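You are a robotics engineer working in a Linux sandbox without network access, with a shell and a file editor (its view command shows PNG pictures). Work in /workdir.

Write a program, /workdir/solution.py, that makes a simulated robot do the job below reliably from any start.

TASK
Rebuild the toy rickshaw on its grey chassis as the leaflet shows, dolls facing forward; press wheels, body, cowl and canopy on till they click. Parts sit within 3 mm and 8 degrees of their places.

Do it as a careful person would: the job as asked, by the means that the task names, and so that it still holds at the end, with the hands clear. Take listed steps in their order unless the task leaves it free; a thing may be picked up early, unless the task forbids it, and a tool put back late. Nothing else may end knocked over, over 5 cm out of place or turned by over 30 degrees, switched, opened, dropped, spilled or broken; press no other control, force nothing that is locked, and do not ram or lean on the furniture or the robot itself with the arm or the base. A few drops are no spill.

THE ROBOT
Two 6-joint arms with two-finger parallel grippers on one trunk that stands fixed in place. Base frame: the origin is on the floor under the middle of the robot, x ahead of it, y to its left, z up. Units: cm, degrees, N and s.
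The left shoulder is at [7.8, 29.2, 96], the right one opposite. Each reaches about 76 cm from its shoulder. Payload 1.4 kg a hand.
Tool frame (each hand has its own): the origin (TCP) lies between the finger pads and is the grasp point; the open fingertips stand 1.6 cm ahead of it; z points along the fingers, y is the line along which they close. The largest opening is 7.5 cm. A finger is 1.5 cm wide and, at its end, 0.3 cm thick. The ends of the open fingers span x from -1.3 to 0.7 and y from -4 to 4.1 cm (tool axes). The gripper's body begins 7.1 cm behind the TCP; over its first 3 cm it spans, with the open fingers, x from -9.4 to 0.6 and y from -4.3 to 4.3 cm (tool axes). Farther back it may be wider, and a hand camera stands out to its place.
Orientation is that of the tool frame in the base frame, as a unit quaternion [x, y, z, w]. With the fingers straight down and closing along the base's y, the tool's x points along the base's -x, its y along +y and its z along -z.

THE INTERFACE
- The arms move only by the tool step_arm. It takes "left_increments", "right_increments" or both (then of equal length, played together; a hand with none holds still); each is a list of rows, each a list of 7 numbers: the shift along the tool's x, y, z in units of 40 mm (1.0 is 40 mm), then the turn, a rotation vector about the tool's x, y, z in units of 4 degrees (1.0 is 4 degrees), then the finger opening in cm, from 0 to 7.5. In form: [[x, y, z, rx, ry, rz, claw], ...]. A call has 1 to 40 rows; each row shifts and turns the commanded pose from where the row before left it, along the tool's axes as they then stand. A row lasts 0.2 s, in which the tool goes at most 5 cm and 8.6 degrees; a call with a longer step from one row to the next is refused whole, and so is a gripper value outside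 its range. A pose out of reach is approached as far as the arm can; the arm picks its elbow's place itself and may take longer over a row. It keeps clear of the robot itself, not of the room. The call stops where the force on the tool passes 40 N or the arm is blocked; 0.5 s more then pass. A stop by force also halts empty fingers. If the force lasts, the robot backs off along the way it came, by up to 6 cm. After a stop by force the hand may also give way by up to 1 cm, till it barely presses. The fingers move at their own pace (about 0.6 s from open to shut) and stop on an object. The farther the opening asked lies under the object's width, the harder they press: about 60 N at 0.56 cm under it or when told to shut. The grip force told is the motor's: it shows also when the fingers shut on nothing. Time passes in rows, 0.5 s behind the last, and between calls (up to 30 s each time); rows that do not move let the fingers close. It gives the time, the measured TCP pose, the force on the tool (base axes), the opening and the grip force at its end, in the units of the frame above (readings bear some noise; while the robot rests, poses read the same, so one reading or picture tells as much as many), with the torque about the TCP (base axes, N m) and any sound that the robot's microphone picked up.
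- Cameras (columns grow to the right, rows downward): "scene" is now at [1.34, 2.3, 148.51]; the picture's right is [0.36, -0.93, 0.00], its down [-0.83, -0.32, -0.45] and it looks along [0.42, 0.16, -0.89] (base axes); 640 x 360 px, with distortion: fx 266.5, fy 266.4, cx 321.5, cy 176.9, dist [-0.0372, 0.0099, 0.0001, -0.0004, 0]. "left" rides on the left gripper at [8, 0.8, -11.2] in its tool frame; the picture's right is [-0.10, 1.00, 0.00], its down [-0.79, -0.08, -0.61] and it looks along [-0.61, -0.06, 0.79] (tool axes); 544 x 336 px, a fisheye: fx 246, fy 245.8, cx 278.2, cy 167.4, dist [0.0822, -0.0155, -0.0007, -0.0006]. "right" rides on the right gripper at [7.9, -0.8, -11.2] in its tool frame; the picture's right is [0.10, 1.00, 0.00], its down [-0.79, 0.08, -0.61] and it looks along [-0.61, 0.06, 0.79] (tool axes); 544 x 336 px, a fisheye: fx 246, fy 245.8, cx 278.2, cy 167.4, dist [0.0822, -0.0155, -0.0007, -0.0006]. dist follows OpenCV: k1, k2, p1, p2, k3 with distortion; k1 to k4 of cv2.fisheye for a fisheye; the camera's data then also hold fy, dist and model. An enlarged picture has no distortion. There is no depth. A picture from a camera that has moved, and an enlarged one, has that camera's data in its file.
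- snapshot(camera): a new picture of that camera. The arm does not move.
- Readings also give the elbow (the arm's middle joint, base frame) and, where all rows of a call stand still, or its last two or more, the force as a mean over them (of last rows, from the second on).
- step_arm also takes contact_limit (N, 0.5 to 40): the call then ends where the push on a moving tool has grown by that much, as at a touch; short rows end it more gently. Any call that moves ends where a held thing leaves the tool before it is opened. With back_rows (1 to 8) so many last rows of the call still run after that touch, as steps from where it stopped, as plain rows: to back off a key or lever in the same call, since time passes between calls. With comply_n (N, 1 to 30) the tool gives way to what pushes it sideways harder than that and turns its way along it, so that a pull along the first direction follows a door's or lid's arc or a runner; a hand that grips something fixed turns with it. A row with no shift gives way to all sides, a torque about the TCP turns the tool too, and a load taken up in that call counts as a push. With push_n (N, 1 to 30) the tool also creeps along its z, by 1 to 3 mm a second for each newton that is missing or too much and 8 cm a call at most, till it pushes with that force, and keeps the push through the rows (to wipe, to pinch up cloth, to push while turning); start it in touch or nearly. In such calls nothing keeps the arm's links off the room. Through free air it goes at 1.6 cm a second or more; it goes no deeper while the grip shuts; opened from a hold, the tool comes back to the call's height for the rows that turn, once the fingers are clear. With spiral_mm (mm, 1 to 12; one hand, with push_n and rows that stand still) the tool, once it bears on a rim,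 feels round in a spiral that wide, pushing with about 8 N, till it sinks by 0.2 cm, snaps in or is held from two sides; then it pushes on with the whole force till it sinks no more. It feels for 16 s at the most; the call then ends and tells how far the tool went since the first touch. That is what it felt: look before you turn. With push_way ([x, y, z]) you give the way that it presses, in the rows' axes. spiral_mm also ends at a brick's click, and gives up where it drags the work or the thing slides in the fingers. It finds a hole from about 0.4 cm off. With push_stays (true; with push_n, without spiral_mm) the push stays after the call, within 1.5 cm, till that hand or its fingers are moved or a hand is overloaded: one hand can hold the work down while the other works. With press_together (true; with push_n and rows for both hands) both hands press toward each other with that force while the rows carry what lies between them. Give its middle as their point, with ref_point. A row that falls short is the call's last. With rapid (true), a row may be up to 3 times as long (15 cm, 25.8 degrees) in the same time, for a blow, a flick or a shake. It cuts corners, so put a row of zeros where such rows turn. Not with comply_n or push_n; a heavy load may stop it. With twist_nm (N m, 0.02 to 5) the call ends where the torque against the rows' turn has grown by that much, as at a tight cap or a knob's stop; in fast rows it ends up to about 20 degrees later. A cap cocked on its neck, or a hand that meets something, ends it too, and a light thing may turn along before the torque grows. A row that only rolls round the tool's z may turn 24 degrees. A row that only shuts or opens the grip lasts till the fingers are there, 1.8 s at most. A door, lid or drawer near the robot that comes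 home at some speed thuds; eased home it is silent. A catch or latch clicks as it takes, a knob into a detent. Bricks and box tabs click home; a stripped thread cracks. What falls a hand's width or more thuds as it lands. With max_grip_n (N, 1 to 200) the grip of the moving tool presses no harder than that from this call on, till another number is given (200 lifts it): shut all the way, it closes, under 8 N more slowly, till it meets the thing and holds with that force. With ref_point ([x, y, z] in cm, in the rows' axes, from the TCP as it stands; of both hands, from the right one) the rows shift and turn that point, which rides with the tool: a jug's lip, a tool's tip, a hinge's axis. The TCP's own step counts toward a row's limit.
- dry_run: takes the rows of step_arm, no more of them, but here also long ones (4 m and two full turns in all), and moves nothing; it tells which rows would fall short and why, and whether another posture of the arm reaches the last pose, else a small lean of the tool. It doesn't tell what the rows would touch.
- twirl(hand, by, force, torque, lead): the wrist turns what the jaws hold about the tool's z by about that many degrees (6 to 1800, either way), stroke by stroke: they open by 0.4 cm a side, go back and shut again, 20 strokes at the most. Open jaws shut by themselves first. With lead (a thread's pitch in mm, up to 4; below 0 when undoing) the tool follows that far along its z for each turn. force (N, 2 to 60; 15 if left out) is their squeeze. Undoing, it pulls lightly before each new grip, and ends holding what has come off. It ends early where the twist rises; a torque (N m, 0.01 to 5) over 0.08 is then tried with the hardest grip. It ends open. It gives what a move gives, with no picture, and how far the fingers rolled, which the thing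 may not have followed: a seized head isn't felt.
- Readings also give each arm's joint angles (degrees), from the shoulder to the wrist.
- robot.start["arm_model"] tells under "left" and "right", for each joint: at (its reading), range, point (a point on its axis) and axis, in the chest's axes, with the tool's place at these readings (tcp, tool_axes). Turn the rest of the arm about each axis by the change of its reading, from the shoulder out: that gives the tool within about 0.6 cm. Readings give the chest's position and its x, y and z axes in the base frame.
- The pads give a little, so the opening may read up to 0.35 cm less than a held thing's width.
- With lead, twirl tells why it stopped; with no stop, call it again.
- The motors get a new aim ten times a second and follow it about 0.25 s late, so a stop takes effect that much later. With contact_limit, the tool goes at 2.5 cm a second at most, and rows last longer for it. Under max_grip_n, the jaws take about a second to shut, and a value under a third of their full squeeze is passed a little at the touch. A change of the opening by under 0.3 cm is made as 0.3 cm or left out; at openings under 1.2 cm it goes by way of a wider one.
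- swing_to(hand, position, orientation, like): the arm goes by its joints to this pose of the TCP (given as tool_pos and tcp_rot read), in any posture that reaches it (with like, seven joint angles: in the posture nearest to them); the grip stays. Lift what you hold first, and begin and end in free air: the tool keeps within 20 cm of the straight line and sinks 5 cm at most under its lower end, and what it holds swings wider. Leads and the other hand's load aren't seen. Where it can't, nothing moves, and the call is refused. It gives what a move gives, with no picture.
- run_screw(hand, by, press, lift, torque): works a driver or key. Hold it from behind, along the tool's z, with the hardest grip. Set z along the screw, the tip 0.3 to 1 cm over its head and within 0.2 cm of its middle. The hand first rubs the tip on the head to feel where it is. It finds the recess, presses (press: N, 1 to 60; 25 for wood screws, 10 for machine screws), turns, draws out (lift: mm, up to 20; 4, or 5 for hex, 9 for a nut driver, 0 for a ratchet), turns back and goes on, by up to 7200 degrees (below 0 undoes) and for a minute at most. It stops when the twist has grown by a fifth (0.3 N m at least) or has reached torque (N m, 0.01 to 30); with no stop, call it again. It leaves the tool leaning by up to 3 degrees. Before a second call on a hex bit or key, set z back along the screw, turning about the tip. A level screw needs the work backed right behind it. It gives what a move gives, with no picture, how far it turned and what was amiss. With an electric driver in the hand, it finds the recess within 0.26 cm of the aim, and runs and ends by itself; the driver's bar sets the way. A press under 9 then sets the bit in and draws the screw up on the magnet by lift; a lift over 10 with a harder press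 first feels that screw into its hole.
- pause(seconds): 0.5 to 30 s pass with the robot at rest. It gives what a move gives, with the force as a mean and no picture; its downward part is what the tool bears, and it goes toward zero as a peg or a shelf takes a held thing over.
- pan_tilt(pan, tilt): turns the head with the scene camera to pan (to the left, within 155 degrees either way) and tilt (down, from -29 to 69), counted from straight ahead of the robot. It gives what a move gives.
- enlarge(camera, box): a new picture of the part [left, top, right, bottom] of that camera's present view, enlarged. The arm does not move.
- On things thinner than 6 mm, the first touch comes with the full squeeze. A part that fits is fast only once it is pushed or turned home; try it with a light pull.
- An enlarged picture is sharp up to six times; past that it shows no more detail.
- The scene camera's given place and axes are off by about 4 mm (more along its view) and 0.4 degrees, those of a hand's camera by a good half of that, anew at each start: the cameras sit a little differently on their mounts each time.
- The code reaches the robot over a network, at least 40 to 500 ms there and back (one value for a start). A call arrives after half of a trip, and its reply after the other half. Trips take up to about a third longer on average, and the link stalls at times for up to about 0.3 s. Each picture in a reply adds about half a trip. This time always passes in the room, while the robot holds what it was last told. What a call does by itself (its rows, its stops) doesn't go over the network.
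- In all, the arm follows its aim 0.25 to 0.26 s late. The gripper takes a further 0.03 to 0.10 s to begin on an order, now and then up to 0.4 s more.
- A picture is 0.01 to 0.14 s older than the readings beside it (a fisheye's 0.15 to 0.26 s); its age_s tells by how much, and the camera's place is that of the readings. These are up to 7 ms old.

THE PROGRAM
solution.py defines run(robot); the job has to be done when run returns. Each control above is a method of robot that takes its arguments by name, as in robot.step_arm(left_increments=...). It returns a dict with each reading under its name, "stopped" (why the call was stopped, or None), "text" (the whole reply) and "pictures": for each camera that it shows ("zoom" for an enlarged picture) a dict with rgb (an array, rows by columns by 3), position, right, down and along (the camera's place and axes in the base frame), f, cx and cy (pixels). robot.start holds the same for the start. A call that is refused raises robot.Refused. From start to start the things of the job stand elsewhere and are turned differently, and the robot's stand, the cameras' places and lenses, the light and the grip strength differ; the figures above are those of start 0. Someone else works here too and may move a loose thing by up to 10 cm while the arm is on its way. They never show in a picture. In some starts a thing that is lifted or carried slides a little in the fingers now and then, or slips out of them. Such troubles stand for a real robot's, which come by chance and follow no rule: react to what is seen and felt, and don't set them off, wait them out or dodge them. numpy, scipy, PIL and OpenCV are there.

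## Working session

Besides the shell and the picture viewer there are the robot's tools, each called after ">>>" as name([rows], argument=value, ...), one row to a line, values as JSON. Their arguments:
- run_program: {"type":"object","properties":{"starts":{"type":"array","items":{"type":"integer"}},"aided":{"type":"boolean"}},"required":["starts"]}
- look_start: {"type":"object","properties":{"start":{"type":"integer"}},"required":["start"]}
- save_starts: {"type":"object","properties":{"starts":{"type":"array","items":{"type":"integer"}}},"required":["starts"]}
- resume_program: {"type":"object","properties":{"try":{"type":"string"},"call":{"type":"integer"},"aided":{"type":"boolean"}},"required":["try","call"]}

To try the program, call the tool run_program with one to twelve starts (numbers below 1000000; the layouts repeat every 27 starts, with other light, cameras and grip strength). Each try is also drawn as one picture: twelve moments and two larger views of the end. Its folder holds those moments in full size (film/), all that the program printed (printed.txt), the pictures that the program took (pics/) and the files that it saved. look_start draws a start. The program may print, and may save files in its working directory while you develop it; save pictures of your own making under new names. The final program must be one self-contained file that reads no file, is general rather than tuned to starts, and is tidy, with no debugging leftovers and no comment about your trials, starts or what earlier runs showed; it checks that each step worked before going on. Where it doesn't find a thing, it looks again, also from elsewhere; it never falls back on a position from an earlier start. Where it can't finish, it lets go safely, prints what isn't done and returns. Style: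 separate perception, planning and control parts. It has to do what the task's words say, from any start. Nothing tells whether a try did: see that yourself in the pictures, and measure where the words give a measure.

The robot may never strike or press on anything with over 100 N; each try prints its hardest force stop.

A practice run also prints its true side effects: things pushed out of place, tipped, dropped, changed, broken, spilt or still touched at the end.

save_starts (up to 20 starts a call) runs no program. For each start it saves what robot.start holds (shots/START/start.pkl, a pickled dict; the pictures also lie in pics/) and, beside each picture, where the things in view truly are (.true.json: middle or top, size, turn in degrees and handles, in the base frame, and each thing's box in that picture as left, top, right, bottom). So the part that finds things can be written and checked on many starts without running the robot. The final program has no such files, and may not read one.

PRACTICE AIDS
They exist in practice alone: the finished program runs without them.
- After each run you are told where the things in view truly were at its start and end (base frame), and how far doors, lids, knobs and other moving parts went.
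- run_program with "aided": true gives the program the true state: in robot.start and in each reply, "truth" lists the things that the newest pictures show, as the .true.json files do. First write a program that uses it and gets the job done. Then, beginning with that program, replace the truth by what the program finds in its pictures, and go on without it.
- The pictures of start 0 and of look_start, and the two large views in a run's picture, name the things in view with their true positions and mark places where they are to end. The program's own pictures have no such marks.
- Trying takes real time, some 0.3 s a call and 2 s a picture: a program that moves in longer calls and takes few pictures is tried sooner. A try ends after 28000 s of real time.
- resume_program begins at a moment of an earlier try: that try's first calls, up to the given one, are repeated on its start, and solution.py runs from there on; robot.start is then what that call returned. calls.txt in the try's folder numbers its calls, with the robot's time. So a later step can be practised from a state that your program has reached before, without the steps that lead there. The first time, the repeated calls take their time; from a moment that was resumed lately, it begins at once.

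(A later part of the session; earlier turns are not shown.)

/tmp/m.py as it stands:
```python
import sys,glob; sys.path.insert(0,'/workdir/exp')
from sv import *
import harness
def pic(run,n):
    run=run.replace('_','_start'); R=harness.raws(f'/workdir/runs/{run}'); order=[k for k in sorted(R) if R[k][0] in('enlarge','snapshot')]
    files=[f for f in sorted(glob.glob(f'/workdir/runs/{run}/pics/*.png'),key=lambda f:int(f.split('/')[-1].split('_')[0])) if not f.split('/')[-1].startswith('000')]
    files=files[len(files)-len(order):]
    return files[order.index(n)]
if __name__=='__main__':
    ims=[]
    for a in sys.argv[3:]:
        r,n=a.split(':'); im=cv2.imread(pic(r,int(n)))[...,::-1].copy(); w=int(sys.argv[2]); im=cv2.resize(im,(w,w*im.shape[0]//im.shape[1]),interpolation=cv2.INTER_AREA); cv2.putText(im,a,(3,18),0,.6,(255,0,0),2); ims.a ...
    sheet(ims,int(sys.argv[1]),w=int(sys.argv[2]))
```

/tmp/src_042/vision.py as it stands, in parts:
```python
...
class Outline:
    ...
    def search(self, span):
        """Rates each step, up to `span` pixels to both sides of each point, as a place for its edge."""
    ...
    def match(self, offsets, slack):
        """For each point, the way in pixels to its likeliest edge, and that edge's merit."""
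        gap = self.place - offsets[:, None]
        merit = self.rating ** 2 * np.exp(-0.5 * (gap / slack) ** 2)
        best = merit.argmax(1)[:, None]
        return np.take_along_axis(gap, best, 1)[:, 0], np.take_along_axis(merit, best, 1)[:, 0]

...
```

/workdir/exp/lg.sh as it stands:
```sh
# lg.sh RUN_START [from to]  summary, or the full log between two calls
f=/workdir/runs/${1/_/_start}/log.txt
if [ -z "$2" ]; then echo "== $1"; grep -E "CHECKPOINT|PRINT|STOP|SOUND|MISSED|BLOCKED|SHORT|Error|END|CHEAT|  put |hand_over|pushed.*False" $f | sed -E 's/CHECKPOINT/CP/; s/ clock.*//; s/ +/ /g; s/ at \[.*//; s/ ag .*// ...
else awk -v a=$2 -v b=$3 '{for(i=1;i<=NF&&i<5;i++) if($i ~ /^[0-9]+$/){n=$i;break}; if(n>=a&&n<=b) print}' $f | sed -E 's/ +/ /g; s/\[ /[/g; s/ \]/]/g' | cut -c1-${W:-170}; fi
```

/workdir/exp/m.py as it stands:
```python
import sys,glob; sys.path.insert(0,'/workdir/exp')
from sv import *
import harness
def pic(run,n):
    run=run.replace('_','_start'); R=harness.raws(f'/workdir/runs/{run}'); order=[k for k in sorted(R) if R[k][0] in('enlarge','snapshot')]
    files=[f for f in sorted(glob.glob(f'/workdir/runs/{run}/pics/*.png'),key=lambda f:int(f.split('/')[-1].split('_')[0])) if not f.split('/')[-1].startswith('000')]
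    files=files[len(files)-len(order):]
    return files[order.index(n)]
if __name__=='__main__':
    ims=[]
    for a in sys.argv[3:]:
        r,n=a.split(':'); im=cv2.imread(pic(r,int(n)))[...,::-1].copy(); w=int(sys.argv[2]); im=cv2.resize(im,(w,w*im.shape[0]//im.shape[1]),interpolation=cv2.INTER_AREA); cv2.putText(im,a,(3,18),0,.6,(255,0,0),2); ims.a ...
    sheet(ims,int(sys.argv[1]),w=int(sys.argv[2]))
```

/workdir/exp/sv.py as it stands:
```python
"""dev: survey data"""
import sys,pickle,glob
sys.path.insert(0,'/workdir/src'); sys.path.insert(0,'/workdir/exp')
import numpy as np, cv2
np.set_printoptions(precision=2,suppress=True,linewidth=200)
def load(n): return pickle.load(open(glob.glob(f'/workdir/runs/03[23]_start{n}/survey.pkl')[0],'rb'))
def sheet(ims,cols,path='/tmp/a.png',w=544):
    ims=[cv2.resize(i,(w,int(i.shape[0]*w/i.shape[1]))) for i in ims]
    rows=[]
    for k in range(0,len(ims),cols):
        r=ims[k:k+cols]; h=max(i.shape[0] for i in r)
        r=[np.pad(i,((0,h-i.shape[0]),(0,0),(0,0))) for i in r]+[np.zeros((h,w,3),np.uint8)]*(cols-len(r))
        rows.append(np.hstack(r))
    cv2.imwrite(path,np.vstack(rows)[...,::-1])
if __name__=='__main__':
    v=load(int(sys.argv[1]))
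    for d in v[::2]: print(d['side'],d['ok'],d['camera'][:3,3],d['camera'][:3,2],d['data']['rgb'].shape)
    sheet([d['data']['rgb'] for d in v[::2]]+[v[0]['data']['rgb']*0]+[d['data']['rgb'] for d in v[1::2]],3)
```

```bash
cd /workdir; for s in 27 29 31; do echo == $s; grep -hE "SEATS|PRINT|CANOPY|CHECKPOINT mount_the_(han|dri|pas|can|sui)" runs/044_start$s/log.txt | sed -n '/mount_the_handlebar/,$p' | sed -E 's/ +/ /g; s/\[ /[/g; s/ \]/]/g; s/([ [-])0\./\1./g; s/sea [.0-9]+\/[0-9]+ //; s/ben [.0-9]+\/[0-9]+ //; s/sea (\[[^]]*\] )?y-?[0-9] //; s/ben (\[[^]]*\] )?y-?[0-9] //; s/pas (\[[^]]*\] )?y-?[0-9] ?//; s/ clock.*//; s/CHECKPOINT mount_the_/CP /; s/Trying to mount the//' | cut -c1-150; done
```

```text
== 27
CP handlebar call 498
PRINT 510  handlebar: the left hand has no free way
CP handlebar call 510
PRINT 512  handlebar: the left hand has no free way
CP handlebar call 512
PRINT 529  handlebar: the left hand has no free way
CP handlebar call 529
 SEATS 584 han .04/0 TRUE han [-.2 -. .1] y0
CP driver call 584
 SEATS 652 han .05/0 dri .04/1 TRUE han y0 dri y0
CP passenger call 652
 SEATS 695 han .06/0 dri .06/0 pas .02/1 TRUE han y0 dri y0 
CP canopy call 695
 CANOPY 712 [-.26 -.05 3.9 .17 -.07 -.] han y0 dri y0 can [-.2 -.1 3.8] y0
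 CANOPY 716 [-.44 .12 2.39 .16 -.01 -.34] han y0 dri y0 can [-.4 .1 2.3] y0
 CANOPY 723 [-.44 -.03 1.09 -.05 -.58 -.22] han y0 dri y0 can [-.5 -.1 1.] y0
 CANOPY 729 [-.16 .1 .73 -.1 -.19 -.02] han y0 dri y0 can [-.2 .1 .6] y0
 CANOPY 736 [.07 -.12 .19 -.78 -.37 .3] han [-.6 -. .4] y-2 t36 dri y0 can y0
 SEATS 741 han .07/0 dri .04/2 pas .01/1 can .20/1 TRUE han [-.6 -. .4] y-2 t36 dri y0 can y0
 SEATS 763 han LOST .07/0 dri .05/2 pas .01/1 TRUE han [-.6 . .4] y-3 t31 dri y-1 can y-1
PRINT 763  canopy: the handlebar does not sit right
CP suitcase call 763
 SEATS 768 han LOST .00/0 dri .04/1 pas .01/1 TRUE han [-.6 . .4] y-3 t31 dri y-1 can y-1
PRINT 768 Looking at the vehicle: the handlebar does not sit right
 SEATS 880 han LOST .00/0 dri .04/2 pas .06/3 sui .03/1 TRUE han [-.7 .1 .4] y-4 t33 dri y-1 can y-1 sui y-1
PRINT 882 Not done: mount the handlebar
== 29
CP handlebar call 609
 SEATS 662 han .03/1 TRUE han y-1
CP driver call 662
 SEATS 736 han .05/1 dri .06/3 TRUE han y-1 dri y1
CP passenger call 736
 SEATS 789 han .05/1 dri .06/3 pas .06/1 TRUE han y-1 dri y1 
CP canopy call 789
 CANOPY 808 [-.34 -. 3.97 -.03 .32 -.15] han y-1 dri y1 can [-.3 -. 3.9] y0
 CANOPY 812 [-.46 -.07 2.63 -.44 -.12 .34] han y-1 dri y1 can [-.6 -.1 2.5] y0
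 CANOPY 817 [-.5 .03 1.11 .25 -.28 -.01] han y-1 dri y1 can [-.6 -.1 1.] y0
 CANOPY 823 [-.21 .01 .78 .03 .14 .08] han y-1 dri y1 can [-.2 . .7] y0
 CANOPY 826 [-.03 .11 .21 -.05 -.4 .61] han [.1 -.2 .2] y-12 t18 dri y2 can [-.1 -.1 .1] y-1
 SEATS 831 han LOST .05/1 dri .10/4 pas .07/4 can .23/0 TRUE han [.1 -.2 .2] y-12 t18 dri y2 can [-.1 -.1 .1] y-1
PRINT 831  canopy: the handlebar does not sit right
CP handlebar call 831
 SEATS 836 han LOST .00/0 dri .10/4 pas .08/4 can .23/0 TRUE han [.1 -.2 .2] y-12 t18 dri y2 can [-.1 -.1 .1] y-1
PRINT 836 Looking at the vehicle: the handlebar does not sit right
PRINT 934  handlebar: the handlebar is not found
CP handlebar call 934
PRINT 1003  handlebar: the handlebar is not found
CP handlebar call 1003
PRINT 1063  handlebar: the handlebar is not found
CP handlebar call 1063
PRINT 1126  handlebar: the handlebar is not found
CP handlebar call 1126
PRINT 1212  handlebar: the handlebar is not found
CP handlebar call 1212
 SEATS 1216 han .05/14 dri .10/2 pas .06/2 TRUE han y-15 dri y2 
PRINT 1216 Looking at the vehicle: the handlebar does not sit right
 SEATS 1254 han .04/0 dri .09/3 pas .05/2 TRUE han y0 dri y2 
CP canopy call 1254
 CANOPY 1271 [-.19 .11 4.03 -.22 .47 -.35] han y0 dri y2 can [-.2 .2 3.9] y0
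 CANOPY 1274 [-.5 -.07 2.65 -.04 .21 .37] han y0 dri y2 can [-.6 -.1 2.5] y0
 CANOPY 1278 [-.33 .04 1.07 .22 .01 -.11] han y0 dri y2 can [-.4 -. 1.] y0
 CANOPY 1282 [-.22 .05 .73 -.11 .16 .34] han y0 dri y2 can [-.2 .1 .6] y0
 CANOPY 1289 [-.23 .09 .2 -.11 -.11 .53] han y0 dri y2 can [-.3 . .1] y0
 SEATS 1292 han .04/1 dri .10/3 pas .07/5 can .30/1 TRUE han y0 dri y2 can [-.3 . .1] y0
 SEATS 1308 han .04/14 dri .05/3 pas .07/5 TRUE han y14 dri y2 can y-1
PRINT 1308  canopy: the handlebar does not sit right
CP suitcase call 1308
 SEATS 1342 han .04/14 dri .08/3 pas .07/3 sui .05/1 TRUE han y14 dri y2 can y-1 sui y0
PRINT 1342  suitcase: the handlebar does not sit right
PRINT 1344 Not done: mount the handlebar
== 31
CP handlebar call 536
 SEATS 574 han .04/0 TRUE han y-1
CP driver call 574
 SEATS 640 han .04/0 dri .03/1 TRUE han y-1 dri y0
CP passenger call 640
 SEATS 679 han .05/0 dri .04/1 pas .11/1 TRUE han y0 dri y1 
CP canopy call 679
 CANOPY 719 [-.24 .14 3.94 -.26 -.36 -.17] han y0 dri y1 can [-.3 .1 3.9] y1
 CANOPY 722 [-.54 .08 2.61 -.17 -.11 .4] han y0 dri y1 can [-.6 -. 2.5] y1
 CANOPY 729 [-.47 -.03 1.01 .2 -.27 -.2] han y0 dri y1 can [-.5 -.1 .9] y1
 CANOPY 735 [-.14 .04 .67 -.09 -.29 .14] han y0 dri y1 can [-.2 -.1 .6] y1
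 CANOPY 742 [-.16 -.02 .4 2.29 1.51 .22] han y0 dri y1 can [-.1 -.3 .3] y1 t3
 CANOPY 747 [-.07 .15 .21 .1 -.5 .51] han y0 dri [-.2 -.1 -.] y0 can y0
 SEATS 752 han .05/0 dri .07/1 pas .12/2 can .28/1 TRUE han y0 dri [-.2 -.1 -.] y0 can y0
 SEATS 767 han .09/11 dri .05/1 pas .12/2 TRUE han y11 dri y0 can y0
PRINT 767  canopy: the handlebar does not sit right
CP suitcase call 767
 SEATS 799 han .07/12 dri .08/11 pas .12/2 sui .02/0 TRUE han y11 dri y0 can y0 sui y0
PRINT 799  suitcase: the driver does not sit right
PRINT 801 Not done: mount the handlebar, mount the driver
```

```bash
cd /workdir; L=420 W=75 bash exp/lg.sh 044_30 | sed 's/CP //; s/mount_the_//; s/ call//; s/SOUND //g'
```

```text
== 044_30

look_around 0 | see 31 r block MISSED
mount_wheel_1 82 | 131 snap
mount_wheel_2 136 | STOP 147 stopped in row 31 (right hand): the held thing left the tool; the |!! 147  the chassis slipped out of the right hand
mount_wheel_2 147 | put 156 wheel left w 3.36 | put 175 chassis left w 4.99 | 240 snap
mount_wheel_3 246 | put 246 chassis right w 4.99 | 311 snap
mount_wheel_4 317 | 360 snap
stand_the_chassis_on_its_wheels 368 | hand_over 368 chassis left w 5.0 | see 374 l tool_right MISSED | hand_over 383 chassis right w 5.0 | put 397 chassis right w 5.01
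body 409 | 451 snap, pop | pushed 462 False | see 464 l chassis MISSED | see 465 r chassis MISSED | see 467 l chassis MISSED | see 468 r chassis MISSED | see 472 l chassis MISSED | see 473 r chassis MISSED | see 478 l chassis MISSED | see 479 r chassis MISSED | pushed 504 False | see 506 l chassis MISSED | see 507 r chassis MISSED | see 509 l chassis MISSED | see 510 r chassis MISSED | see 515
body 764 | see 768 r chassis MISSED | see 769 l chassis MISSED |!! 769  the chassis is not where it was
body 769 | see 792 r block MISSED | see 854 r chassis MISSED | see 855 l chassis MISSED |!! 855  the chassis is not where it was
body 855 | see 949 r chassis MISSED | see 950 l chassis MISSED |!! 950  the chassis is not where it was
body 950 | see 1043 r chassis MISSED | see 1044 l chassis MISSED |!! 1044  the chassis is not where it was
body 1044 | see 1136 r chassis MISSED | see 1137 l chassis MISSED |!! 1137  the chassis is not where it was
body 1137 | see 1192 l bench MISSED | see 1227 r chassis MISSED | see 1228 l chassis MISSED |!! 1228  the chassis is not where it was | put 1228 body left w 0.39 | STOP 1231 stopped in row 2 (left hand): the force on the tool changed by a | BLOCKED 1232 left [-1.47 -0.32 -1.41 0.34 -0.84 -0.89] [ 1.6 -0.1 -0.8] |!! 1233 Clearing the left hand: something lies where the body was to be put | BLOCKED 12
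```

```bash
cd /workdir; W=120 bash exp/lg.sh 044_30 428 464 | grep -v "see .* ag 0.[6789]" | head -44; sed -n '/^CHASSIS/,/^SEAT/p' src/parts.py; sed -n '/^CANOPY/,/^SUITCASE/p' src/parts.py; sed -n '/^WHEEL/,/^[A-Z]* =/p' src/parts.py | head -5
```

```text
 see 436 l body ag 0.43 0.86 0.84 ext 35 sur 0.7 [0. -0.01 -0.12 0.38 -0.08 0.01]
 push 441 body off [-0.01 0.01 0.9 0.04 -0.07 -0.16]
 442 [-0.06 -0.05 0.68 -0.07 -0.07 0.21] F [-0.21 -0.57 0.49]
 443 [-0. -0.01 0.49 -0.17 -0.03 0.12] F [0.04 0.2 -0.3]
 444 [-0.01 -0.02 0.36 -0.17 -0.03 0.15] F [0.74 0.16 -0.2]
 445 [-0.02 0.02 0.2 -0.16 0.08 0.25] F [-0.29 -0.97 0.59]
 446 [-0.09 0.12 0.14 0.22 0.25 0.03] F [-0.49 -1.58 3.88]
 447 [-0.09 0.15 0.08 0.32 0.24 0.06] F [-0.36 -2.04 6.48]
 448 [-0.08 0.15 0.04 0.45 0.49 0.02] F [-0.1 -2.31 8.07]
 449 [-0.07 0.18 -0.05 0.7 0.32 -0.] F [-0.62 -3.6 14.46]
 450 [-0.04 0.17 -0.12 0.59 0.33 -0.03] F [-0.59 -4.55 16.95]
 SOUND 451 snap, pop
 451 [0.22 0.45 -0.26 1.25 -0.38 0.] F [-0.86 -4.92 18.35]
 452 [0.22 0.53 -0.33 1.36 -0.28 0.06] F [-1.85 -6.39 20.93]
 453 [0.28 0.55 -0.38 1.35 -0.38 0.] F [-3.29 -6.53 23.14]
 454 [0.28 0.58 -0.39 1.45 -0.47 0.21] F [-1.4 -5.81 25.24]
 455 [0.29 0.62 -0.44 1.5 -0.43 0.11] F [-2.2 -5.75 25.04]
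 456 [0.26 0.57 -0.64 1.48 -0.54 0.07] F [-0.79 -5.32 25.44]
 457 [0.22 0.53 -0.79 1.11 -0.25 0.03] F [-1.9 -5.31 25.95]
 458 [0.05 0.36 -1.05 0.76 -0.08 -0.03] F [-1.49 -4.28 26.76]
 459 [0.04 0.35 -1.12 0.74 -0.23 0.03] F [-1.85 -6.17 28.94]
 460 [-0.08 0.46 -1.18 1.03 0.11 0.26] F [-2.19 -5.94 33.24]
 461 [0.33 1.07 -0.47 2.56 -0.7 0.52] F [-0.79 -6.35 26.03]
 462 [0.42 1.26 -0.25 2.72 -0.6 0.82] F [-1.19 -4.4 13.95]
 pushed 462 False
 see 464 l chassis MISSED ag 0.34 0.51 0.51 ext 25 sur 3.2 [0. -0. -0. 0. -0. -0.]
CHASSIS = Shape([
    box((0, 12.9), 2.5, (0, 1.2), "grey", 0.03), box((12.9, 15.5), 0.365, (0.02, 1.2), "black"),
    box((-0.28, 0), 2.38, (0.28, 0.81), "black"), bevelled((8.5, 9.27), 0.84, (1.2, 1.93), "grey"),
    *mirrored(stub(2.82, 2.5, 3.3), stub(14.73, 0.365, 1.19), peg(3.52, 1.3, 1.2, 2, "grey"), peg(12.01, 1.3, 1.2, 2, "grey"))],
    [((x, 0, 0.6), "y", 5.0, abs(x - 7.5) / 4) for x in (1.0, 4.8, 6.0, 7.2, 8.6, 10.2, 11.6)])
WHEEL = Shape([lathe([(1.55, 0), (1.7, 0.22), (1.7, 0.87), (1.55, 1.02)], "black", sides=32),
               lathe([(1.1, 0.9), (1.1, 1.025)], "hub", sides=24, trust=0.5),
               lathe([(0.3, -0.005), (0.3, 0.1)], "hole", sides=12, trust=0.7)],
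              across(0.55, 3.4, 0), alike=0, round_=True)
BODY = Shape([
    box(3.5, 2.5, (0, 0.9), "black"), box((-3.5, -3.14), 2.5, (0.9, 3.2), "black"),
    box((3.15, 3.5), 2.5, (0.9, 2.4), "black"), box((-3.76, -3.5), 2.76, (2.45, 2.7), "black"),
    box((-0.09, 0.21), 0.8, (0.9, 1.5), "black"), box((-3.53, -3.5), 1.02, (1.04, 1.79), "yellow"),
    *mirrored(slab([(-3.5, 0.9), (-3.5, 3.2), (0.81, 3.2), (1.41, 2.0), (1.41, 0.9)], (2.14, 2.5), "black"),
              slab([(1.41, 0.9), (1.41, 1.37), (3.15, 2.4), (3.5, 2.4), (3.5, 0.9)], (2.14, 2.5), "black"),
              box((-3.5, 0.6), (2.5, 2.76), (2.45, 2.7), "black"), *arch(-0.7, -0.485, 2.02, 2.24, (2.5, 3.71), "black"),
              box((-3.56, -3.5), (1.4, 2.25), (1.15, 2.0), "red"))],
    [((-0.3, 0, 2.57), "y", 5.52, 0), ((2.7, 0, 0.9), "y", 5.0, 2), ((3.325, 0, 1.8), "x", 0.35, 3),
     ((-3.2, 1.9, 1.6), "z", 3.2, 4), ((-3.2, -1.9, 1.6), "z", 3.2, 4)])
COWL = Shape([
    box((-1.5, 0.9), 2.5, (0, 2.68), "black"), lathe([(0.29, 2.66), (0.29, 2.685)], "hole", (-0.9, 0, 0), sides=12),
    *mirrored(lathe([(0.425, 0.9), (0.34, 1.03), (0.13, 1.09)], "lamp", (0, 2.01, 1.975), "x", 12)),
    slab([(0.9, 1.48), (0.9, 1.77), (2.53, 1.87), (3.72, 1.57), (4.19, 1.18)], 1.59, "orange")],
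    [((-0.2, 0, 1.6), "y", 5.0, 0), ((-0.3, 0, 2.3), "x", 2.4, 2), *(((-0.3, y, 1.34), "z", 2.68, 2) for y in (-1.7, 0, 1.7))])
SEAT = Shape([box(1.2, 1.49, (0, 1.99), "brown", 0.08), box((-1.49, -1.11), 1.49, (0.92, 3.2), "brown", 0.12),
CANOPY = Shape([
    Solid([*(p for a in QUARTER for p in roof_rib(-5.13 - 1.47 * np.cos(a), 4, 4.54 + 1.07 * np.sin(a))),
           *roof_rib(-2.55, 4, 5.61)], "orange"),
    Solid([*roof_rib(-2.55, 4.8, 5.61), *roof_rib(4.9, 4.8, 5.61), *roof_rib(6.17, 4.69, 5.42)], "orange"),
    box((-6.6, -6.35), 2.6, (0, 4), "orange"), box((-6.62, -6.6), 1.4, (2.17, 3.57), "lead"),
    screen_frame(0, 0.67, 2.13), screen_frame(4.52, 5, 2.13), bevelled((-2.65, -0.85), 0.4, (5.61, 6.4), "orange"),
    *mirrored(box((-6.6, -2.55), (2.6, 2.85), (0, 4), "orange"), screen_frame(0, 5, (2.13, 2.5)))],
    [((-1.0, 0, 4.85), "y", 5.65, 1.5), ((-3.2, 0, 4.0), "y", 5.65, 0), ((2.5, 0, 4.85), "y", 5.65, 3.6),
     ((-1.75, 0, 6.0), "x", 1.8, 2.5), ((-1.75, 0, 6.0), "y", 0.8, 2.5), *(((-4.3, y, 2.8), "z", 5.61, 3) for y in (-1.7, 1.7))])
SUITCASE = Shape([box(1.9, 1.3, (0, 1.59), "blue", 0.1), box((1.24, 1.58), 1.315, (0.06, 1.62), "strap"),
WHEEL = Shape([lathe([(1.55, 0), (1.7, 0.22), (1.7, 0.87), (1.55, 1.02)], "black", sides=32),
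               lathe([(1.1, 0.9), (1.1, 1.025)], "hub", sides=24, trust=0.5),
               lathe([(0.3, -0.005), (0.3, 0.1)], "hole", sides=12, trust=0.7)],
              across(0.55, 3.4, 0), alike=0, round_=True)
BODY = Shape([
```

```bash
cd /workdir; cat > /tmp/c.py <<'E'
import re,glob,sys
for f in sorted(glob.glob('/workdir/runs/04[24]_start*/log.txt')):
    L=open(f).read().split('\n'); prev=None
    for i,l in enumerate(L):
        if 'CANOPY' in l:
            v=[float(x) for x in re.search(r'\[([^\]]*)\]',l)[1].split()]
            if prev and prev[0][2]>0.55 and v[2]<0.55 and prev[0][2]<1:
                seg=L[prev[1]:i]; g=[j for j,x in enumerate(seg) if 'grip' in x]
                ch=[re.sub(r' +',' ',x[x.index('['):]) for x in seg if 'see' in x and 'chassis' in x]
                print(f.split('/')[-2][-7:],l.split()[1],'from',prev[0][:3],'to',v[:3],'veh',ch[0],re.search(r'han.*?dri',l)[0][3:-3], 'calls',int(l.split()[1])-prev[2])
            prev=(v,i,int(l.split()[1]))
        if 'SOUND' in l and prev and 'snap' in l:
            nx=[x for x in L[i:] if 'SEATS' in x][0]; ch=[re.sub(r' +',' ',x[x.index('['):]) for x in L[i:] if 'see' in x and 'chassis' in x][0]
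            F=[x for x in L[i:i+2] if 'F [' in x][0]
            print('      click at',prev[0],'veh',ch,re.search(r'TRUE.*?(han.*?)dri',nx)[1],re.sub(r' +',' ',F[F.index('F ['):])); prev=None
E
python /tmp/c.py | sed -E 's/([ [-])0\./\1./g'; grep -h "take .* canopy" runs/04[24]_start*/log.txt | sed -E 's/ +/ /g; s/([ [-])0\./\1./g' | cut -c1-100 | head -0
```

```text
start10 901 from [-.09, -.03, .74] to [-.06, -.06, .17] veh [-. .02 . .05 -.21 .05]  [-.3 -.6  .2] y1 t10  calls 3
      click at [-.06, -.06, .17, -.5, .05, -.52] veh [ .12 .08 -.04 -.13 -.13 -.04] han [-.3 -.5  .2] y1 t10  F [-1.34 -.33 16.14]
start11 748 from [-.04, -.01, .75] to [.01, -.13, .18] veh [-. -. -. -. -. -.]  y-1  calls 3
      click at [.01, -.13, .18, -.61, -.28, .05] veh [-.13 -.12 .02 -.14 -.11 -.2 ] han y-1  F [ 2.5 1.61 18.87]
_start5 824 from [-.13, -.08, .69] to [-.03, -.01, .15] veh [ .06 . .03 .02 -.61 .1 ]  y1  calls 6
      click at [-.03, -.01, .15, -.01, -.24, .19] veh [-.1 .05 .06 .02 .11 .18] han y1  F [ 2.42 -1.49 22.48]
_start7 800 from [-.11, .11, .86] to [.01, -.1, .41] veh [-.14 .01 -.01 -.01 .35 -.08]  y0  calls 7
_start7 842 from [-.18, -.05, .62] to [-.05, .01, .1] veh [-.02 -.02 -.01 .01 .21 -.2 ]  y0  calls 7
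      click at [-.05, .01, .1, -1.15, -1.22, -.63] veh [ .06 -.09 -.07 -.23 -.07 -.76] han y0  F [ 2.62 .66 22.65]
_start8 727 from [-.02, .01, .89] to [.03, -.13, .35] veh [ .01 .04 -. .06 -.17 -.03]  y0  calls 7
_start8 769 from [-.09, -.06, .83] to [.01, .0, .44] veh [ . . -.01 .02 .26 .16]  y0  calls 7
_start8 826 from [-.11, .11, .65] to [-.1, .02, .23] veh [-.01 . -.01 .01 .13 -.04]  y-1  calls 7
      click at [-.1, .02, .23, .99, -.76, .29] veh [ .09 .03 .02 .09 -.07 .79] han [-.2  .   .1] y0  F [ 3.53 -.11 20.73]
_start9 849 from [.0, .1, .61] to [-.06, -.06, .35] veh [-. -. -. . . -.]  y-3  calls 6
      click at [-.03, -.23, .19, -.79, -.51, -.22] veh [-.08 -.07 .01 .02 -.02 .04] han y-3  F [ 1.08 2.1 20.89]
start27 736 from [-.16, .1, .73] to [.07, -.12, .19] veh [ . . . . -. .]  [-.6 -.   .4] y-2 t36  calls 7
      click at [.07, -.12, .19, -.78, -.37, .3] veh [-.19 -.19 .03 -.2 -.28 -.59] han [-.6  .   .4] y-3 t31  F [ 4.33 2.91 17.94]
start28 738 from [-.24, -.04, .77] to [-.36, -.24, .26] veh [ .03 . .02 -.04 -.05 -.11]  y0  calls 7
start28 794 from [-.26, -.01, .72] to [-.14, -.14, .34] veh [ . .04 . .03 -.38 -.02]  y0  calls 5
      click at [-.09, .04, .15, -.29, -.41, .74] veh [-.05 .11 .05 -.07 -.06 .95] han y0  F [ .49 -1.12 19.59]
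start29 826 from [-.21, .01, .78] to [-.03, .11, .21] veh [-. -. -. -. . -.]  [ .1 -.2  .2] y-12 t18  calls 3
start29 1289 from [-.22, .05, .73] to [-.23, .09, .2] veh [ . . . . . -.]  y0  calls 7
      click at [-.23, .09, .2, -.11, -.11, .53] veh [-.03 -.01 .04 .03 -.09 -.27] han y14  F [-2.3 .27 22.71]
start31 742 from [-.14, .04, .67] to [-.16, -.02, .4] veh [-. -. . -. . -.]  y0  calls 7
      click at [-.07, .15, .21, .1, -.5, .51] veh [-.27 .2 .09 -.11 .18 .94] han y11  F [ 2.69 -.31 19.79]
start33 760 from [-.12, -.01, .64] to [-.15, .05, .38] veh [ . -. . . -. -.]  y0  calls 7
      click at [-.07, -.17, .22, -.04, -.48, -.08] veh [-.07 -.06 .01 .08 -.06 -.2 ] han y0  F [ 1.33 -1.54 16.39]
```

```bash
cd /workdir; grep -E "^(72[5-9]|73[0-9]|74[01]) " runs/044_start27/calls.txt | awk '{printf "%s:%s ",$1,substr($4,1,3)}'; echo; W=150 bash exp/lg.sh 044_27 728 741 | grep -vE "seat|bench|passenger|driver"; python exp/m.py 3 430 044_27:729 044_27:736 044_27:741 044_29:823 044_29:826 044_29:825
```

```text
725:ste 726:ste 727:ste 728:enl 729:enl 730:ste 731:ste 732:ste 733:ste 734:ste 735:enl 736:enl 737:ste 738:enl 739:enl 740:enl 741:enl 
 see 728 r chassis ag 0.66 0.71 0.75 ext 12 sur 0.9 [0. -0.04 0.03 -0.02 -0.01 -0.04]
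 see 728 r canopy ag 0.87 ext 20 sur 0.4 [0. 0. 0. -0. 0.02 0.]
 see 729 l chassis ag 0.75 0.75 0.75 ext 84 sur 0.5 [0. 0. -0. 0. -0. 0.]
 see 729 l canopy ag 0.66 0.67 0.67 ext 44 sur 1.7 [-0.02 -0. -0. -0.07 -0.15 0.]
 CANOPY 729 [-0.16 0.1 0.73 -0.1 -0.19 -0.02] sea y0 ben y-1 han y0 dri y0 pas y0 can [-0.2 0.1 0.6] y0
 grip 734 right 6.92 -> 6.92 0.0 [-0.9 -0.5 0.2]
 see 735 r chassis MISSED ag 0.45 0.44 0.45 ext 13 sur 0.8 [0. 0. 0. 0. -0. 0.]
 see 735 r canopy ag 0.84 ext 23 sur 3.0 [0.21 0.01 -0.58 -0.03 -0.16 -0.22]
 see 736 l chassis ag 0.73 0.75 0.74 ext 79 sur 0.5 [0.01 0.01 0. 0.02 -0. 0.11]
 see 736 l canopy ag 0.69 ext 43 sur 1.5 [0.03 -0.05 -0.04 -0.54 -0.3 0.42]
 CANOPY 736 [0.07 -0.12 0.19 -0.78 -0.37 0.3] sea y0 ben y-1 han [-0.6 -0. 0.4] y-2 t36 dri y0 pas y0 can y0
 see 739 l chassis ag 0.78 0.80 0.81 ext 34 sur 0.4 [-0. 0. 0. 0.02 0.02 0.07]
 see 739 r chassis hidden ag 0.00 ext 0 sur 0.0 [0. -0. -0. -0. -0. 0.]
 verify 739 handlebar None 0.15/4 0.00/0
 see 741 l chassis ag 0.78 0.80 0.81 ext 35 sur 0.8 [-0. -0. 0. 0.02 -0.01 -0.09]
 see 741 r chassis hidden ag 0.00 ext 0 sur 0.0 [0. 0. 0. -0. 0. 0.]
 verify 741 handlebar None 0.00/0 0.00/0
 SEATS 741 sea 0.08/0 ben 0.02/0 han 0.07/0 dri 0.04/2 pas 0.01/1 can 0.20/1 TRUE sea y0 ben y-1 han [-0.6 -0. 0.4] y-2 t36 dri y0 pas y0 can y0
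```

View /tmp/a.png

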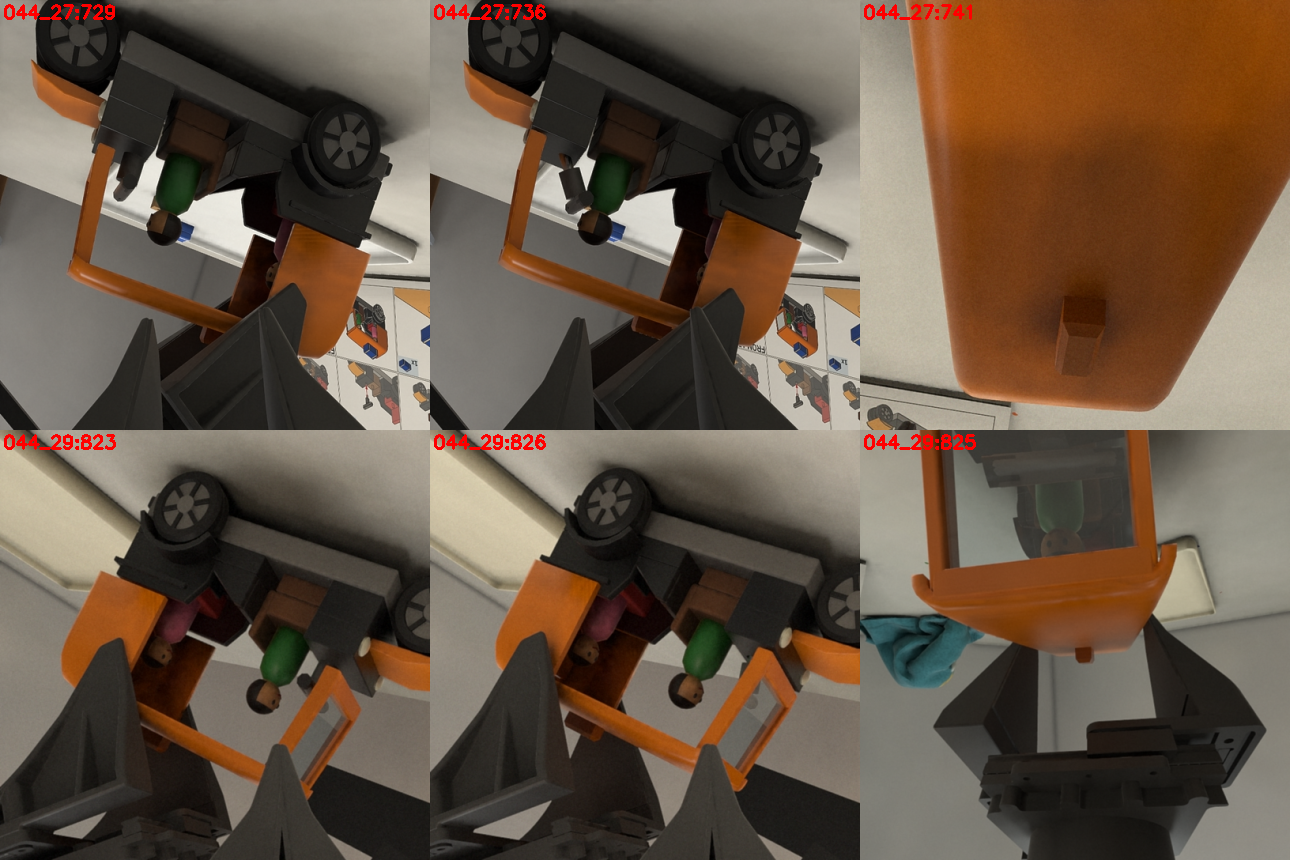

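```bash
cd /workdir; cat > /tmp/c2.py <<'E'
import re,glob,sys
for f in sorted(glob.glob('/workdir/runs/04[24]_start*/log.txt')):
    L=open(f).read().split('\n'); out=[]; cur=None
    for i,l in enumerate(L):
        m=re.match(r'\s+push \d+ (\w+)',l)
        if m: cur=m[1]
        m=re.match(r'\s+take \d+ (body|cowl).* z \[([^\]]*)\]',l)
        if m: z=m[2].split()
        if 'SOUND' in l and 'snap' in l:
            v=[float(x) for x in re.findall(r'-?\d+\.\d*',L[i-1])]; w=[float(x) for x in re.findall(r'-?\d+\.\d*',L[i+1])]
            out.append('%.0f'%w[8] if cur=='wheel' else f"| {cur[:1]} {'z'+z[0]+','+z[1] if cur!='None' else ''} xy {v[0]:.2f},{v[1]:.2f}>{w[0]:.2f},{w[1]:.2f} F {v[6]:.0f},{v[7]:.0f},{w[8]:.0f}")
    print(f.split('/')[-2][-2:],*out)
E
python /tmp/c2.py | sed -E 's/([ ,>z-])0\./\1./g'; sed -n '/^def arch/,/^$/p;/^def screen_frame/,/^$/p' src/parts.py src/shapes.py
```

```text
10 16 28 15 16 | b z.,. xy -.05,.00>.02,.15 F 2,1,21 | c z.,. xy -.27,.14>-.18,.05 F 1,-1,21 | N  xy -.07,.06>-.12,.07 F -1,1,16
11 22 12 17 16 | b z.,. xy .10,-.02>.08,-.02 F 0,0,20 | c z.,. xy .21,-.03>.10,.06 F 1,2,17 | N  xy -.25,.09>-.18,.10 F 2,0,19
t5 13 18 19 15 | b z.,.45 xy -.16,.14>-.06,.11 F 1,-4,21 | c z.,.59 xy .01,.28>-.11,.17 F 1,-1,17 | N  xy -.10,.02>-.06,-.03 F 1,-3,22
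t7 11 15 14 16 | b z-.16,. xy -.09,.10>-.07,.07 F 4,0,15 | c z-.16,. xy -.17,-.05>-.14,-.05 F 1,-2,17 | N  xy -.09,-.08>-.11,-.05 F 3,1,23
t8 18 23 15 20 | b z-.45,. xy -.15,.05>.01,.08 F 2,2,18 | c z.45,. xy .24,.01>.20,.03 F -6,-0,16 | N  xy -.14,.09>-.17,.11 F 3,0,21
t9 16 15 16 18 | b z-.31,. xy -.01,-.03>.00,-.01 F 3,-2,19 | c z-.31,. xy -.05,.05>-.08,.14 F 3,1,19 | N  xy -.03,.00>-.02,.06 F 1,1,21
27 22 19 16 22 | b z-.16,. xy .03,-.04>.04,-.05 F 0,-0,16 | c z.31,. xy .16,.08>.21,-.00 F -3,-1,19 | N  xy -.40,-.06>-.32,-.08 F 4,2,18
28 20 20 20 18 | b z.,.31 xy -.15,.10>-.11,.07 F -1,-2,20 | c z.,.45 xy .04,.09>.07,.10 F 3,-4,18 | N  xy -.06,-.02>-.03,-.03 F 1,-0,20
29 21 18 19 16 | b z-.59,. xy -.29,-.04>-.26,-.06 F 4,-2,28 | c z.31,. xy .01,-.01>.05,-.03 F -0,-0,22 | N  xy .30,-.04>.25,-.08 F -2,-0,23
30 16 19 21 18 | b z.,.59 xy -.04,.17>.22,.45 F -1,-5,18
31 17 20 19 17 | b z-.16,. xy .06,.02>.06,.04 F 0,-0,20 | c z.,.31 xy .01,.03>.00,-.01 F 2,-1,21 | N  xy -.64,.11>-.57,.11 F 4,-1,20
33 18 16 14 18 | b z.,. xy .14,.02>.11,-.03 F -0,-1,19 | c z-.16,. xy -.02,.09>.01,.08 F -0,-3,19 | N  xy -.04,-.10>-.02,-.08 F 2,-1,16
def arch(x, z, inner, outer, y, colour):
    angles = np.radians(np.linspace(25, 155, 7))
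    return [slab([(x + r * np.cos(a), z + r * np.sin(a)) for a in pair for r in (inner, outer)], y, colour)
            for pair in zip(angles, angles[1:])]

def screen_frame(low, top, y):
    return slab([(6.6 - 0.107 * z - back, z) for z in (low, top) for back in (0, 0.54)], y, "orange")
```

```bash
cd /workdir; ls; ls src exp; wc -l src/*.py
```

```text
exp
old
pics
runs
shots
solution.py
src
start0
exp:
__pycache__
a_body.py
a_force.py
a_fric.py
a_fric2.py
a_play.py
a_play2.py
a_rest.py
basic.py
bench.py
cols.py
det.py
dev.py
dry.py
ev.py
fake.py
fk.sh
h.py
harness.py
lg.sh
m.py
mont.py
orbit.py
pics.py
pm.py
ref_017_0.pkl
ref_017_11.pkl
ref_017_13.pkl
ref_017_7.pkl
refine.py
rp.py
rw.py
s_bench.py
show.py
sl.sh
sub.py
sv.py
t5.py
t_bench.py
t_body.py
t_ekf.py
t_fit.py
t_play.py
t_s2.py
t_search.py
t_short.py
t_wheel.py
tr.py
under.py
vision_old.py
x.sh
z.py

src:
__pycache__
belief.py
eyes.py
geo.py
job.py
kin.py
parts.py
plan.py
rig.py
scout.py
shapes.py
spot.py
steps.py
vision.py
   170 src/belief.py
    98 src/eyes.py
   117 src/geo.py
   277 src/job.py
    75 src/kin.py
   140 src/parts.py
   507 src/plan.py
   240 src/rig.py
   282 src/scout.py
   183 src/shapes.py
   248 src/spot.py
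   473 src/steps.py
   287 src/vision.py
  3097 total
```

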